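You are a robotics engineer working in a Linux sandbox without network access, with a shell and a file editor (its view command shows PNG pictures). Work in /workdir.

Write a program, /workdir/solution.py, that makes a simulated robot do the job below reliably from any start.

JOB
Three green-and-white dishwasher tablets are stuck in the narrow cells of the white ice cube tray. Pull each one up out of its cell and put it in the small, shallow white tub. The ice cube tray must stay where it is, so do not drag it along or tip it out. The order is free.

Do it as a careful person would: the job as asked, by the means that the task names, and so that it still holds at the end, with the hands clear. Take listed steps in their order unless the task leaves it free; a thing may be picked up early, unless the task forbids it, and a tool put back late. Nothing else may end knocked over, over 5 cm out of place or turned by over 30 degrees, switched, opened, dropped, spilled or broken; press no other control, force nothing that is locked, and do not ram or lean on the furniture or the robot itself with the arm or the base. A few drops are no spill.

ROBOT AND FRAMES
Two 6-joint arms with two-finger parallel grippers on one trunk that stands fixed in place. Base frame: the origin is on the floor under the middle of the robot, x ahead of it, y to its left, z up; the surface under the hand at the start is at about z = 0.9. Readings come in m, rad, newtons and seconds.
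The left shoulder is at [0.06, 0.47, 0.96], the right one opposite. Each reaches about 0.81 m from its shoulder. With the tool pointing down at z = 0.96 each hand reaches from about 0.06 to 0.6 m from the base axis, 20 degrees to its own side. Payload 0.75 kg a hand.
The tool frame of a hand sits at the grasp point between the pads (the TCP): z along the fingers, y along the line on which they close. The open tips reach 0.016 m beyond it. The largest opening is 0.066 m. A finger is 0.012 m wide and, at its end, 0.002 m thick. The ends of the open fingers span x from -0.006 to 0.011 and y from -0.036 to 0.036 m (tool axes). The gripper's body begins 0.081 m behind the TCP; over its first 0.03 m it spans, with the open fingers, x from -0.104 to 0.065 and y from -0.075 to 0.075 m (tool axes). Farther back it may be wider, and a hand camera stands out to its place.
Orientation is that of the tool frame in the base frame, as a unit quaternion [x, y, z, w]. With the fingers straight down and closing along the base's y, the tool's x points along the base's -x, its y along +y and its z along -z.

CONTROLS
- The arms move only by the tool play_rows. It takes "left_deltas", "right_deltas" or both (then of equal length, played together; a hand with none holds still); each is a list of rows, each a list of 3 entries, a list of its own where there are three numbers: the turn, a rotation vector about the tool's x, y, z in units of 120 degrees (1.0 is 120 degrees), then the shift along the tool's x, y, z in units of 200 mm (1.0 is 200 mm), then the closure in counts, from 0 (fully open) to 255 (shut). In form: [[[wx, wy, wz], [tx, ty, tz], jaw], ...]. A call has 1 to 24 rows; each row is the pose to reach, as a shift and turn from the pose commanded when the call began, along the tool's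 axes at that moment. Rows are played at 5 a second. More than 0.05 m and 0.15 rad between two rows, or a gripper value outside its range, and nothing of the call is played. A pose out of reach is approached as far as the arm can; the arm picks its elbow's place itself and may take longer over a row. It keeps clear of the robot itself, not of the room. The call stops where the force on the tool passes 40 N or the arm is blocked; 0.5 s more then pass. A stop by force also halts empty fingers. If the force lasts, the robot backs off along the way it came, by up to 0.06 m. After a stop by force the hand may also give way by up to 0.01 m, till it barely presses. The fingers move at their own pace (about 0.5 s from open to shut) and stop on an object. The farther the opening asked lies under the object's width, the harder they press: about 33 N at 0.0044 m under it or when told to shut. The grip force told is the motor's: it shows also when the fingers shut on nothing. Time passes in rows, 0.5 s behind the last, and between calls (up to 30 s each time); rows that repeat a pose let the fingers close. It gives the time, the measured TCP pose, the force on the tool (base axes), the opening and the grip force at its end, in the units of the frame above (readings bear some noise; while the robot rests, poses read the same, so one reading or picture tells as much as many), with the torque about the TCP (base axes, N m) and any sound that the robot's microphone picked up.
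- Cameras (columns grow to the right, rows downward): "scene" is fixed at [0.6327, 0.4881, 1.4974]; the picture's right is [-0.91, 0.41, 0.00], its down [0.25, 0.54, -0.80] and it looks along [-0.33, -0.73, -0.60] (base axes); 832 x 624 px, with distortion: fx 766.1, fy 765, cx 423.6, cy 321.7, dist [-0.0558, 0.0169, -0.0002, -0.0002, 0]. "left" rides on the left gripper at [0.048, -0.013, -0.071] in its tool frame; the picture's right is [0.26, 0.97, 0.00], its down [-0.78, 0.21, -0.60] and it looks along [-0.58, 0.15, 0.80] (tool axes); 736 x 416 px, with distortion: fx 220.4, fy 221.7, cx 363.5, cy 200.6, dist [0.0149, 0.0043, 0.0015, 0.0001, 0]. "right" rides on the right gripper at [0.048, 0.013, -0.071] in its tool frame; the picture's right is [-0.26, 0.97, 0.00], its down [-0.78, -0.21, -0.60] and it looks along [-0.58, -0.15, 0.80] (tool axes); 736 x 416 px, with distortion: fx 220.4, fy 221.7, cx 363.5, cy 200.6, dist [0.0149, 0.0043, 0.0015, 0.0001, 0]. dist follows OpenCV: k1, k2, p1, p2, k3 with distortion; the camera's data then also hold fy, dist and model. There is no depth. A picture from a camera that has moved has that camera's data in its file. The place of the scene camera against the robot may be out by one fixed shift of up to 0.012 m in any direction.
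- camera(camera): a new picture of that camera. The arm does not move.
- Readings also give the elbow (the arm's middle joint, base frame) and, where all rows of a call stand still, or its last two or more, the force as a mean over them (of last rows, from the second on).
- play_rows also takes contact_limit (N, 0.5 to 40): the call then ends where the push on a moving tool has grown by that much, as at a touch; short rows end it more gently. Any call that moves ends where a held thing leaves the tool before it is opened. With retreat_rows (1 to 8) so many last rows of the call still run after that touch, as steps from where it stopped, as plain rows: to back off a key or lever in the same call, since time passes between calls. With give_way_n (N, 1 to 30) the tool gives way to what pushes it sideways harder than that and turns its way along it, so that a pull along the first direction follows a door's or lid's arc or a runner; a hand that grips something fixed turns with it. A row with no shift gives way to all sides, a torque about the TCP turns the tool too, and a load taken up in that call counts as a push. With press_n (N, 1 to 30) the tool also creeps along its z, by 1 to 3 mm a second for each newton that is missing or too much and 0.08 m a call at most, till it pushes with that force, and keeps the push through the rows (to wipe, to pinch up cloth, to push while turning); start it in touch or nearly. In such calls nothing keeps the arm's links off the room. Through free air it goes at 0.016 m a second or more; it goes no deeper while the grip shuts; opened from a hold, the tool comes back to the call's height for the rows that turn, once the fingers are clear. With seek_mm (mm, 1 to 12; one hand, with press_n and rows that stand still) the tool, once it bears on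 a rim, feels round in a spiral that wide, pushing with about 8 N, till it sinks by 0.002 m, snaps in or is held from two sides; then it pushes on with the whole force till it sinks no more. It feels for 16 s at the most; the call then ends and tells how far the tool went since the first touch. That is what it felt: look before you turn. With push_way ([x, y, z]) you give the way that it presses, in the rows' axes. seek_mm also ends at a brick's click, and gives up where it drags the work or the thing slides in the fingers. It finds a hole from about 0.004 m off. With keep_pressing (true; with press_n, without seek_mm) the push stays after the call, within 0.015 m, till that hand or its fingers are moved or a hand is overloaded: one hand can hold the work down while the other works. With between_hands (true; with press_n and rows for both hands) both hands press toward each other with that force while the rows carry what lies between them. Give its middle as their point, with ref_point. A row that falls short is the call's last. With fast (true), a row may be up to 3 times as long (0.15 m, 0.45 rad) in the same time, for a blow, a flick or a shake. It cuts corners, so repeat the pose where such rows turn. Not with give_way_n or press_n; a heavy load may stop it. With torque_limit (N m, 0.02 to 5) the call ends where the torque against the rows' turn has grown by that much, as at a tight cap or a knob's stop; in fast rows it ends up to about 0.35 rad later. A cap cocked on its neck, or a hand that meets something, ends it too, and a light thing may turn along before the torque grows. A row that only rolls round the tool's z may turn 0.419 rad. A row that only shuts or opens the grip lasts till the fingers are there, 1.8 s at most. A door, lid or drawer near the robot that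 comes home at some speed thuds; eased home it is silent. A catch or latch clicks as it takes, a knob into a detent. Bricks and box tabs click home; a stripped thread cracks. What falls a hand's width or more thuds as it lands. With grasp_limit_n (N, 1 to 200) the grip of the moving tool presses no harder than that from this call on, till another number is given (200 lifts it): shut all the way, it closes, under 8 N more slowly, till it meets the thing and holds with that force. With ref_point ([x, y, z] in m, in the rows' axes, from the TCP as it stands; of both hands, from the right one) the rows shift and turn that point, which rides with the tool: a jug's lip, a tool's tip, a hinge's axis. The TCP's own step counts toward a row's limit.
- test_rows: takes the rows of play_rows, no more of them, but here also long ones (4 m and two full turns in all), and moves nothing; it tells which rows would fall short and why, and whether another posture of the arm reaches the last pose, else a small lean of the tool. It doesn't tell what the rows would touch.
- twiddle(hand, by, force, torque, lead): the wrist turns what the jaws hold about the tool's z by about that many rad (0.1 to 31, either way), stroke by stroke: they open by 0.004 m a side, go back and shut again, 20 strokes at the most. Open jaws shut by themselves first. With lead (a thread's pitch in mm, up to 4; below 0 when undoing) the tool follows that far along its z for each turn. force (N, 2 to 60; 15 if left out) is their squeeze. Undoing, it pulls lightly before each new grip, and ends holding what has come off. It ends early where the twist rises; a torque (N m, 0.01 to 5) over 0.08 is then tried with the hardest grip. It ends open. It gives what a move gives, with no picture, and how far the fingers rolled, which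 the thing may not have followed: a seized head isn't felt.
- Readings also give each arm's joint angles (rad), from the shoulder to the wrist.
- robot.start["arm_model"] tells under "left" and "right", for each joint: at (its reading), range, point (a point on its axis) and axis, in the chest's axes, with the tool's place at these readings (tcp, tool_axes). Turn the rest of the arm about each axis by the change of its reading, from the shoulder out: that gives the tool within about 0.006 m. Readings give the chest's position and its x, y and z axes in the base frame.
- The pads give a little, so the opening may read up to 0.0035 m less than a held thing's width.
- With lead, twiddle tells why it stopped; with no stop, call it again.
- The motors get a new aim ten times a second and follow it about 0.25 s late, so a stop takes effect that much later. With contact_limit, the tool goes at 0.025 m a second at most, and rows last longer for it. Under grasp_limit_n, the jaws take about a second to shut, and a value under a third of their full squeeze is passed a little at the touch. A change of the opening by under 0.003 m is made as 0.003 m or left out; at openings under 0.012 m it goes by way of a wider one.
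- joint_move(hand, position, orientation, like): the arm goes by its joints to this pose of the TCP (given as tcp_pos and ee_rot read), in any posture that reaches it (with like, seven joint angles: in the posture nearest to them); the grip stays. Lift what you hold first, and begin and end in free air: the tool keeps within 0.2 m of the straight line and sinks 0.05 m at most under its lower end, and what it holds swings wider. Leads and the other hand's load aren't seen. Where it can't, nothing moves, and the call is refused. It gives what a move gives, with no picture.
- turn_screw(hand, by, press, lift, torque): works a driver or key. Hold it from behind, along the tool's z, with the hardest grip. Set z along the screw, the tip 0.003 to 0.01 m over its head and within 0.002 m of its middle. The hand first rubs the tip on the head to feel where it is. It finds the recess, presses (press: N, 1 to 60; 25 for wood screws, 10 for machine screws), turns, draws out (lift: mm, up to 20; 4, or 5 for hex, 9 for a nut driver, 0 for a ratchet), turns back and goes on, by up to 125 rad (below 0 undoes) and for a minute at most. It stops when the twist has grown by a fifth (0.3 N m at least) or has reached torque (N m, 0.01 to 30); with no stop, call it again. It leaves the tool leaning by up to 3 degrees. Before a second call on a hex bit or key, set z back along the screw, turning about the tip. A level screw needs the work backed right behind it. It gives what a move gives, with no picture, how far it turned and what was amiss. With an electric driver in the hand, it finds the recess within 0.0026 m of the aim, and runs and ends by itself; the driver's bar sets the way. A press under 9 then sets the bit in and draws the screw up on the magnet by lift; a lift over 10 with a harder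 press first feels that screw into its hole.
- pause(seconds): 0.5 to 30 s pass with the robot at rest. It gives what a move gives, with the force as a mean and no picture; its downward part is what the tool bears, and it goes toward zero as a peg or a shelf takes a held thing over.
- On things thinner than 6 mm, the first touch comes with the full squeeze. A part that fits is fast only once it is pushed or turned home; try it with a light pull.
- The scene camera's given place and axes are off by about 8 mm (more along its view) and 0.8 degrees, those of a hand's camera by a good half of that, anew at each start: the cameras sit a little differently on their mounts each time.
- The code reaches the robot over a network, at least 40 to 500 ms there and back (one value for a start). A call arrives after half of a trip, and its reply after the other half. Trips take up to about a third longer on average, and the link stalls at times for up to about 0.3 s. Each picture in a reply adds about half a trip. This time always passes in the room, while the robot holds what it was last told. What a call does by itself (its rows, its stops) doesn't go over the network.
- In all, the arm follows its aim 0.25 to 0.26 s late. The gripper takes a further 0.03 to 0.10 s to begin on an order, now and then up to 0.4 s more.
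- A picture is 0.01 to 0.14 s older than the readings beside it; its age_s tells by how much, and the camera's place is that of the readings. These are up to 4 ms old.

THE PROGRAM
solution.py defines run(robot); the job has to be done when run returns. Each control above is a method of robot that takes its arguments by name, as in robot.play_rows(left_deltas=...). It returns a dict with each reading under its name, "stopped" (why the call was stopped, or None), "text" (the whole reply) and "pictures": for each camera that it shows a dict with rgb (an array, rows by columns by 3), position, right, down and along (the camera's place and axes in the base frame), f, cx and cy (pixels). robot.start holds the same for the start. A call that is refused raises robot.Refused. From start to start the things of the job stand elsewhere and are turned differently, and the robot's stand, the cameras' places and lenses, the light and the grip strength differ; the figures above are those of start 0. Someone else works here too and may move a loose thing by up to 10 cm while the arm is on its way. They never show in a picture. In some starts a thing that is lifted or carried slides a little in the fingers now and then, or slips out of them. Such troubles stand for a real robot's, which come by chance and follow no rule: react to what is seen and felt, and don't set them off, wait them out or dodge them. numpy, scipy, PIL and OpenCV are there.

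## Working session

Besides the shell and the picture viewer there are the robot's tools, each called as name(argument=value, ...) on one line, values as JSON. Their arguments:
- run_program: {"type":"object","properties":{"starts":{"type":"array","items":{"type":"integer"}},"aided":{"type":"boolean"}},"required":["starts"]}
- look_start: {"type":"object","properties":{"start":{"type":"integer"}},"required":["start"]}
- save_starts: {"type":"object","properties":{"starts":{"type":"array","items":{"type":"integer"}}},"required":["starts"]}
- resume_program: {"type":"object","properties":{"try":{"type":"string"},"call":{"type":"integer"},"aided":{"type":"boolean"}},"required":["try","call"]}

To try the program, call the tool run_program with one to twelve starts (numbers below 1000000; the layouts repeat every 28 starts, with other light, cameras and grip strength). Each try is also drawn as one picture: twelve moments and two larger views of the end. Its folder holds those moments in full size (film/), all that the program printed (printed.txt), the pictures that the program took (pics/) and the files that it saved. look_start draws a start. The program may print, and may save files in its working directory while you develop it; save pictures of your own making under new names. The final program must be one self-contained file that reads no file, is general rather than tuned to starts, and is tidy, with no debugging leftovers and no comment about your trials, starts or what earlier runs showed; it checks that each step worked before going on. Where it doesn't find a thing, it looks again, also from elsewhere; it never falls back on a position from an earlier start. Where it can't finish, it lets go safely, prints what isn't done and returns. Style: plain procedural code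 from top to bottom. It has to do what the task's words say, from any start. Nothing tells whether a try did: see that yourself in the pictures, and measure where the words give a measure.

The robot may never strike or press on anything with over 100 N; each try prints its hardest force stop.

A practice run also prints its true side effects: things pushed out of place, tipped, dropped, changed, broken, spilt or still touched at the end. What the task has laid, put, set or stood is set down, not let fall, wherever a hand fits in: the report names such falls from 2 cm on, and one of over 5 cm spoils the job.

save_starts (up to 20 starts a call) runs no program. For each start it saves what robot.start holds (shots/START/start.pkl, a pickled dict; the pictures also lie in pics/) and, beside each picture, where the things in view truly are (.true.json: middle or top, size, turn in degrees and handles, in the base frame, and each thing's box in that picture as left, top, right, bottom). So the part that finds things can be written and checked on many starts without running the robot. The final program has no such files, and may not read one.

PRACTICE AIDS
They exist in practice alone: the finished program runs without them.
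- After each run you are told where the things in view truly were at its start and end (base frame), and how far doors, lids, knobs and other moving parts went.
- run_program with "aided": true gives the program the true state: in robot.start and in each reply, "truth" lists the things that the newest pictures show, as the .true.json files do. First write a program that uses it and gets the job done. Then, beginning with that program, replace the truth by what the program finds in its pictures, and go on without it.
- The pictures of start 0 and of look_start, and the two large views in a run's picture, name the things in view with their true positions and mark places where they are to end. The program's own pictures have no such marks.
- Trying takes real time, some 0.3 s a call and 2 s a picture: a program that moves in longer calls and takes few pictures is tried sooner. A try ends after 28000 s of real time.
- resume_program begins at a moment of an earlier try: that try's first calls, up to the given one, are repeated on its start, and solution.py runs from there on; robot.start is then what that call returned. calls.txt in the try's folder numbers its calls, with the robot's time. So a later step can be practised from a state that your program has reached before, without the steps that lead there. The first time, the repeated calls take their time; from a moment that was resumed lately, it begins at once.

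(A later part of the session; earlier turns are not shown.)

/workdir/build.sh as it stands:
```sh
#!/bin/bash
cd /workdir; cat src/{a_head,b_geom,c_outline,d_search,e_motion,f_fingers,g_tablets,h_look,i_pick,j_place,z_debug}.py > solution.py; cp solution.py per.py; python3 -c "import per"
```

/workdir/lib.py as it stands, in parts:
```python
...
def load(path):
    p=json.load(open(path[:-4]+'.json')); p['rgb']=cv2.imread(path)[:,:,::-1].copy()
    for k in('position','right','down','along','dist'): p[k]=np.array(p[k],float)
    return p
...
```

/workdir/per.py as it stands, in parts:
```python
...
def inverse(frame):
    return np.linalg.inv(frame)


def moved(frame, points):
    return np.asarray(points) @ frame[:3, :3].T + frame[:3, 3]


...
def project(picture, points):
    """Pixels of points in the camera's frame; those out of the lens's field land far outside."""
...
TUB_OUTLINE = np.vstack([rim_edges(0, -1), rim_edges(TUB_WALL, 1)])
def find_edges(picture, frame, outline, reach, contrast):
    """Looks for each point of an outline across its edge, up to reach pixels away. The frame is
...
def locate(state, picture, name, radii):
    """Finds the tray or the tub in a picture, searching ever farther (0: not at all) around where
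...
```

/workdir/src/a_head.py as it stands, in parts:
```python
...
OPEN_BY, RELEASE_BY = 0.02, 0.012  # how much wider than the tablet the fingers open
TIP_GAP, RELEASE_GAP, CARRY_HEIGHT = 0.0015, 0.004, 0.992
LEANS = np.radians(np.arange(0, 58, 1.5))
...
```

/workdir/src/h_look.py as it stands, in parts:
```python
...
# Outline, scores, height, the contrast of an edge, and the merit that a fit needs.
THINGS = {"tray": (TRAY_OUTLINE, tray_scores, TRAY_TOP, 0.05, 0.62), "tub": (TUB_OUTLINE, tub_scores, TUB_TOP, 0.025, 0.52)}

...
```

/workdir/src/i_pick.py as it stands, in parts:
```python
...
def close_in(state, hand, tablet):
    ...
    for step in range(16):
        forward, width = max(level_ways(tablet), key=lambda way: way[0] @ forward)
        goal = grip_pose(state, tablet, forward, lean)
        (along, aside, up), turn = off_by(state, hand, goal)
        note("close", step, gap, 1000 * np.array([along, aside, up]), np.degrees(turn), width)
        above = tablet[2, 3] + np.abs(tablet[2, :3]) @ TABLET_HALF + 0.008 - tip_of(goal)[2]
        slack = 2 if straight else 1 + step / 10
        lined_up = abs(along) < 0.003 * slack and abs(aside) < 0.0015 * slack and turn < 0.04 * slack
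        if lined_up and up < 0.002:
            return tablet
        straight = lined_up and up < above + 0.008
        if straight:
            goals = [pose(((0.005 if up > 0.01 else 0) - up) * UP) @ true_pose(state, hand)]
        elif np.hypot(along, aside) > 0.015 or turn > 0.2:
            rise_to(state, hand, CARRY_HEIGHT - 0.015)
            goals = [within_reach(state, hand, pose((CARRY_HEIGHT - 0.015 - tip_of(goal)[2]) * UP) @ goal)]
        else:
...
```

run_program(starts=[11], aided=true)

```text
start 11: the program ran to its end; ended at 114 s after 80 calls; force stops 0; side effects: none; picture: runs/007_start11/film.png
truly, at the start (base frame, m): dishwasher tablet middle [0.377, -0.092, 0.922], turned 63.0 degrees; tablet tub middle [0.565, -0.015, 0.917], turned 180.0 degrees; dishwasher tablet middle [0.348, -0.028, 0.922], turned 64.0 degrees; dishwasher tablet middle [0.319, 0.036, 0.922], turned 67.0 degrees; ice cube tray middle [0.33, -0.031, 0.916], turned 114.0 degrees; egg cup middle [0.37, 0.25, 0.931], turned -90.0 degrees; hob power key middle [0.304, -0.42, 0.906], slid to -0.0 (shut 0.0, open 0.002); hob minus key middle [0.304, -0.46, 0.906], slid to -0.0 (shut 0.0, open 0.002); hob plus key middle [0.304, -0.5, 0.906], slid to -0.0 (shut 0.0, open 0.002); kettle lid middle [0.628, 0.284, 1.078], turned -104.0 degrees; kettle switch middle [0.64, 0.166, 0.938], turned to -0.0 degrees (shut 0.0, open 14.0); kettle middle [0.631, 0.294, 1.039], turned -104.0 degrees; saucepan lid middle [0.685, -0.335, 1.021], turned -115.0 degrees; cream dishwasher programme dial middle [0.257, 0.305, 0.739], turned to 90.0 degrees (shut 0.0, open 135.0)
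truly, at the end (base frame, m): dishwasher tablet middle [0.609, -0.018, 0.922], turned 140.0 degrees; tablet tub middle [0.572, -0.015, 0.917], turned -180.0 degrees; dishwasher tablet middle [0.56, 0.009, 0.922], turned 121.0 degrees; dishwasher tablet middle [0.564, -0.02, 0.922], turned 125.0 degrees; ice cube tray middle [0.328, -0.03, 0.916], turned 114.0 degrees; egg cup middle [0.37, 0.25, 0.931], turned -90.0 degrees; hob power key middle [0.304, -0.42, 0.906], slid to -0.0 (shut 0.0, open 0.002); hob minus key middle [0.304, -0.46, 0.906], slid to -0.0 (shut 0.0, open 0.002); hob plus key middle [0.304, -0.5, 0.906], slid to -0.0 (shut 0.0, open 0.002); cream dishwasher programme dial middle [0.257, 0.305, 0.739], turned to 90.0 degrees (shut 0.0, open 135.0); hob one zone key middle [0.304, -0.56, 0.906], slid to -0.0 (shut 0.0, open 0.002)
truly, parts that move: hob power key slides from 0 (shut) to 2 (open) mm: -0 at the start, -0 to -0 on the way, -0 at the end; hob minus key slides from 0 (shut) to 2 (open) mm: -0 at the start, -0 to -0 on the way, -0 at the end; hob plus key slides from 0 (shut) to 2 (open) mm: -0 at the start, -0 to -0 on the way, -0 at the end; kettle switch turns from 0 (shut) to 14 (open) degrees: -0 at the start, -0 to -0 on the way, -0 at the end; cream dishwasher programme dial turns from 0 (shut) to 135 (open) degrees: 90 at the start, 90 to 90 on the way, 90 at the end; hob one zone key slides from 0 (shut) to 2 (open) mm: -0 at the start, -0 to -0 on the way, -0 at the end; top narrow drawer slides from 0 (shut) to 400 (open) mm: 0 at the start, 0 to 0 on the way, 0 at the end; second narrow drawer slides from 0 (shut) to 400 (open) mm: 0 at the start, 0 to 0 on the way, 0 at the end
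All three tablets are in the tub.
pics 32 attempts 3 stops 0 cpu 16
```

```bash
cd /workdir && cat runs/007_start11/notes.txt
```

```text
[0] locate tray scene 0.33 0.93
[0] locate tub scene 0.33 0.824
[0] survey scene [True, True] 3 0
[0] attempt 0 right [317.2  46.6 922. ] [0.5, 0.6, 0.5, np.float64(0.66), 0.5, np.float64(0.94)]
[0] mount right 1
[1] locate tray right 0.05 0.932
[1] close 0 0.04 [-14.4  -2.3  76.3] 4.05 0.015
[2] locate tray right 0 0.802
[2] close 1 0.04 [ 0.3 -0.5 20.1] 0.929 0.015
[3] locate tray right 0 0.794
[3] close 2 0.04 [0.6 0.1 3.4] 1.11 0.015
[4] locate tray right 0 0.797
[4] close 3 0.04 [ 0.2 -0.1 -1.6] 1.14 0.015
[4] shut 0.0143 18
[5] locate tray right 0 0.827
[5] lift [-0.1  2.  17.4] [-1.4  2.6]
[6] locate tub right 0.04 0.558
[6] release 30 [  4.   14.3 647.4  10.3]
[7] locate tub right 0 0.521
[7] line [ 2.3 -0.6 44. ] 0.519
[7] down [ 4.1  0.8 -2.1] [11.0, 12.1, 8.4]
[8] locate tub right 0 0.481
[8] locate tub right 0.04 0.574
[8] counted 1
[9] locate tray scene 0.05 0.937
[9] locate tub scene 0.05 0.87
[9] survey scene [True, True] 2 1
[9] attempt 1 right [346.8 -16.1 922. ] [0.5, np.float64(0.63), 0.5, np.float64(0.94)]
[10] locate tray right 0.05 0.913
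[10] close 0 0.04 [-10.5   3.9  74.1] 1.63 0.015
[11] locate tray right 0 0.882
[11] close 1 0.04 [-1.  -0.  11.3] 1.81 0.015
[12] locate tray right 0 0.894
[12] close 2 0.04 [-1.5 -0.5  3.3] 1.95 0.015
[13] locate tray right 0 0.881
[13] close 3 0.04 [-1.1 -0.4  0.7] 1.88 0.015
[13] shut 0.014 19.1
[14] locate tray right 0 0.887
[14] lift [ 1.1  2.3 27.1] [-0.1  0.5]
[15] locate tub right 0.04 0.621
[15] release 33 [ 4.  12.9 10.6  9.8]
[16] locate tub right 0 0.504
[16] locate tub right 0.03 0.515
[17] locate tub right 0.04 0.515
[17] locate tub right 0.15 0.515
[18] locate tub right 0.04 0.681
[18] release 33 [ 4.  12.9 10.5  9.8]
[19] locate tub right 0 0.659
[19] line [-1.9 -2.  69.4] 1.96
[19] down [0.8 2.  1.6] [-0.2, 1.2, 4.5]
[20] locate tub right 0 0.644
[20] counted 2
[21] locate tray scene 0.05 0.945
[21] locate tub scene 0.05 0.88
[21] survey scene [True, True] 1 2
[21] attempt 2 right [376.2 -81.  922. ] [0.5, np.float64(0.94)]
[22] locate tray right 0.05 0.928
[22] close 0 0.04 [-11.4   3.   70.9] 2.06 0.015
[23] locate tray right 0 0.858
[23] close 1 0.04 [ 3.4  1.1 21.5] 1.56 0.015
[24] locate tray right 0 0.908
[24] close 2 0.04 [ 0.2  0.5 15.9] 0.622 0.015
[25] locate tray right 0 0.86
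[25] close 3 0.04 [0.5 0.3 7.5] 0.44 0.015
[26] locate tray right 0 0.815
[26] close 4 0.04 [ 0.1 -0.9 -0.1] 0.513 0.015
[26] shut 0.014 18.4
[27] locate tray right 0 0.887
[27] lift [ 0.7  1.1 15.5] [0.2 0.3]
[28] locate tub right 0.04 0.564
[28] release 36 [ 4.  12.9  4.7  7.5]
[29] locate tub right 0 0.658
[29] line [ 2.1  1.7 42.8] 0.807
[29] down [4.5 0.  1.9] [14.4, 13.6, 9.4]
[30] locate tub right 0 0.703
[30] counted 3
[31] locate tray scene 0.05 0.955
[31] locate tub scene 0.05 0.949
[31] survey scene [True, True] 0 3
```

View /workdir/runs/007_start11/film.png

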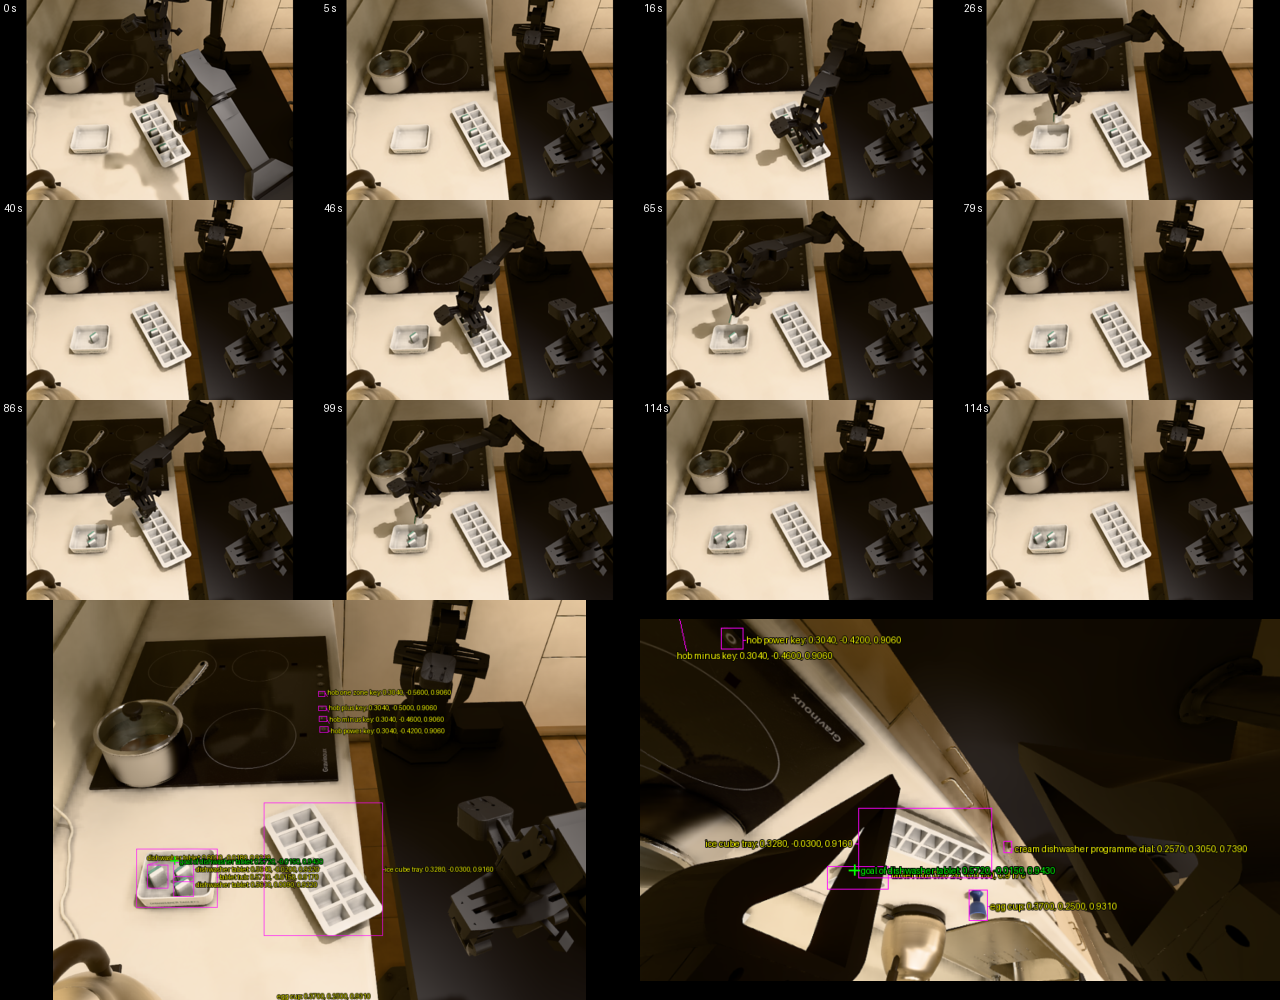

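```bash
cd /workdir && cat > dev.py <<'EOF'
import pickle, cv2, numpy as np, glob
import per
from per import *
def loadlog(d):
    if not d.startswith('runs'): d=glob.glob('runs/%03d_*'%int(d))[0]
    L=pickle.load(open(d+'/log.pkl','rb'))
    for l in L: l['pic']['rgb']=cv2.imdecode(l['pic']['rgb'],1); l['state']['now']=l['now']
    return L
def tr(l,name): return [t for t in (l['truth'] or []) if t['name']==name]
def draw(im,pic,pts,col,sc=1,off=(0,0),r=1):
    for u in project(pic,moved(inverse(pic['camera']),pts)).reshape(-1,2):
        cv2.circle(im,tuple(np.int32(((u-off)+.5)*sc*16-8)),r*16,col,-1,cv2.LINE_AA,4)
def sheet(ims,cols,out='pics/m.png'):
    H=max(i.shape[0] for i in ims);W=max(i.shape[1] for i in ims)
    ims=[np.pad(i,((0,H-i.shape[0]),(0,W-i.shape[1]),(0,0))) for i in ims]
    while len(ims)%cols: ims.append(ims[0]*0)
    cv2.imwrite(out,np.vstack([np.hstack(ims[k:k+cols]) for k in range(0,len(ims),cols)]))
EOF
cat > t14.py <<'EOF'
from dev import *
import sys
L=loadlog(sys.argv[1]);ims=[]
for i,l in enumerate(L):
    if l['cam']=='scene': print(i,[(t['name'][-4:],t['centre'],t['yaw']) for t in l['truth'] if t['name'] in('ice cube tray','tablet tub','dishwasher tablet')])
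for i in map(int,sys.argv[2:]):
    l=L[i];p=l['pic'];st=l['state'];locate(st,p,'tub',(0.04,));sc=2;off=(200,0)
    im=cv2.resize(p['rgb'][0:260,200:540,::-1],None,fx=sc,fy=sc,interpolation=cv2.INTER_CUBIC)
    px,ac,sh,w,shown=find_edges(p,inverse(p['camera'])@st['tub'],TUB_OUTLINE,2,0.025);ok=(w>.3)&(abs(sh)<1)
    P=moved(st['tub'],TUB_OUTLINE[:,:3]);draw(im,p,P[ok],(0,200,0),sc,off);draw(im,p,P[~ok],(0,0,255),sc,off);ims.append(im)
sheet(ims,3)
EOF
python3 t14.py 7 6 7 8 17 18 30
```

```text
0 [('blet', [0.377, -0.092, 0.922], 63.0), (' tub', [0.565, -0.015, 0.917], 180.0), ('blet', [0.348, -0.028, 0.922], 64.0), ('blet', [0.319, 0.036, 0.922], 67.0), ('tray', [0.33, -0.031, 0.916], 114.0)]
9 [('blet', [0.376, -0.091, 0.922], 70.0), (' tub', [0.566, -0.014, 0.917], 180.0), ('blet', [0.347, -0.027, 0.922], 71.0), ('blet', [0.554, -0.017, 0.922], 137.0), ('tray', [0.328, -0.03, 0.916], 114.0)]
21 [('blet', [0.376, -0.091, 0.922], 78.0), (' tub', [0.569, -0.017, 0.917], -180.0), ('blet', [0.558, 0.007, 0.922], 127.0), ('blet', [0.562, -0.022, 0.922], 132.0), ('tray', [0.328, -0.03, 0.916], 114.0)]
31 [('blet', [0.609, -0.018, 0.922], 140.0), (' tub', [0.572, -0.015, 0.917], -180.0), ('blet', [0.56, 0.009, 0.922], 121.0), ('blet', [0.564, -0.02, 0.922], 125.0), ('tray', [0.328, -0.03, 0.916], 114.0)]
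```

View /workdir/pics/m.png

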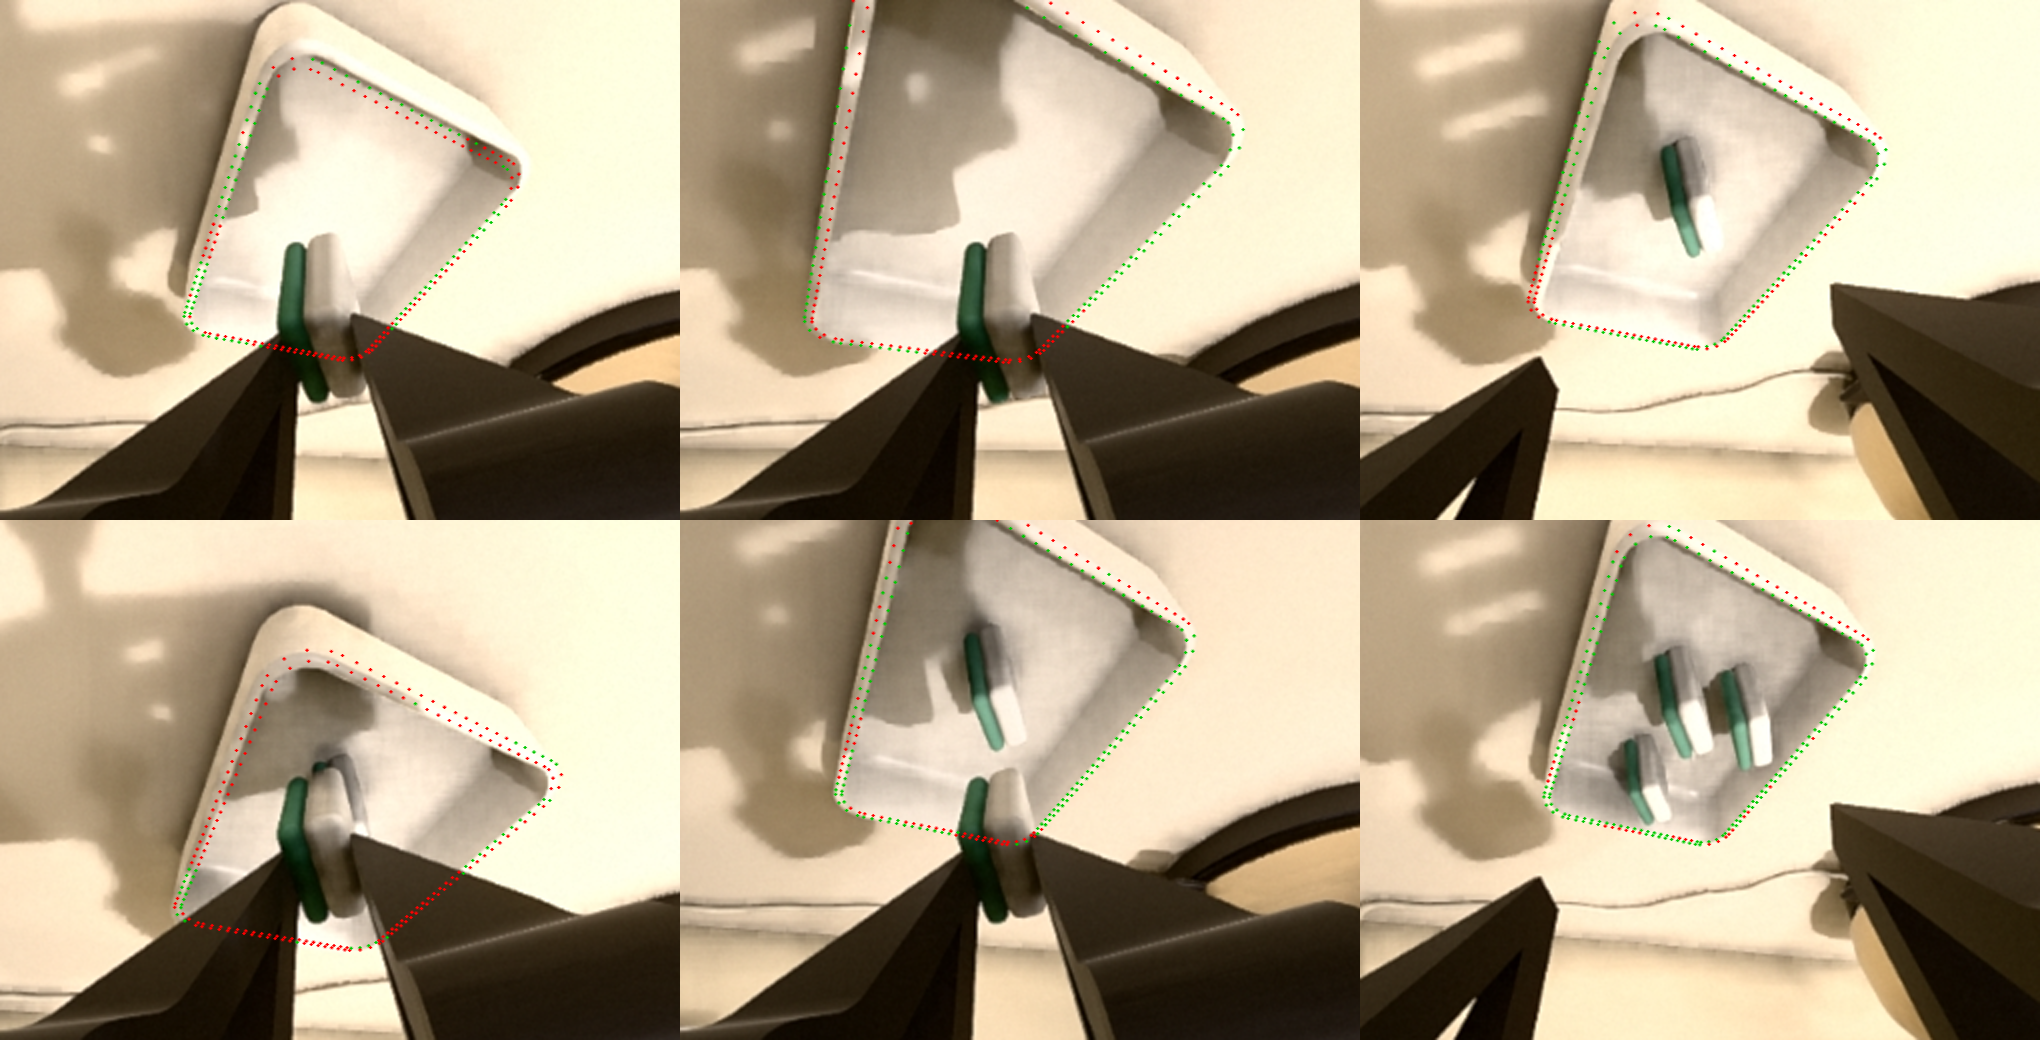

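```bash
cd /workdir && sed -i 's/TIP_GAP, RELEASE_GAP, CARRY_HEIGHT = 0.0015, 0.004, 0.992/TIP_GAP, RELEASE_GAP, CARRY_HEIGHT = 0.002, 0.008, 0.992/' src/a_head.py && sed -i 's/TUB_TOP, 0.025, 0.52)/TUB_TOP, 0.025, 0.45)/' src/h_look.py && sed -i 's/if lined_up and up < 0.002:/if lined_up and up < 0.0015:/' src/i_pick.py && ./build.sh
```

```text
(no output)
```

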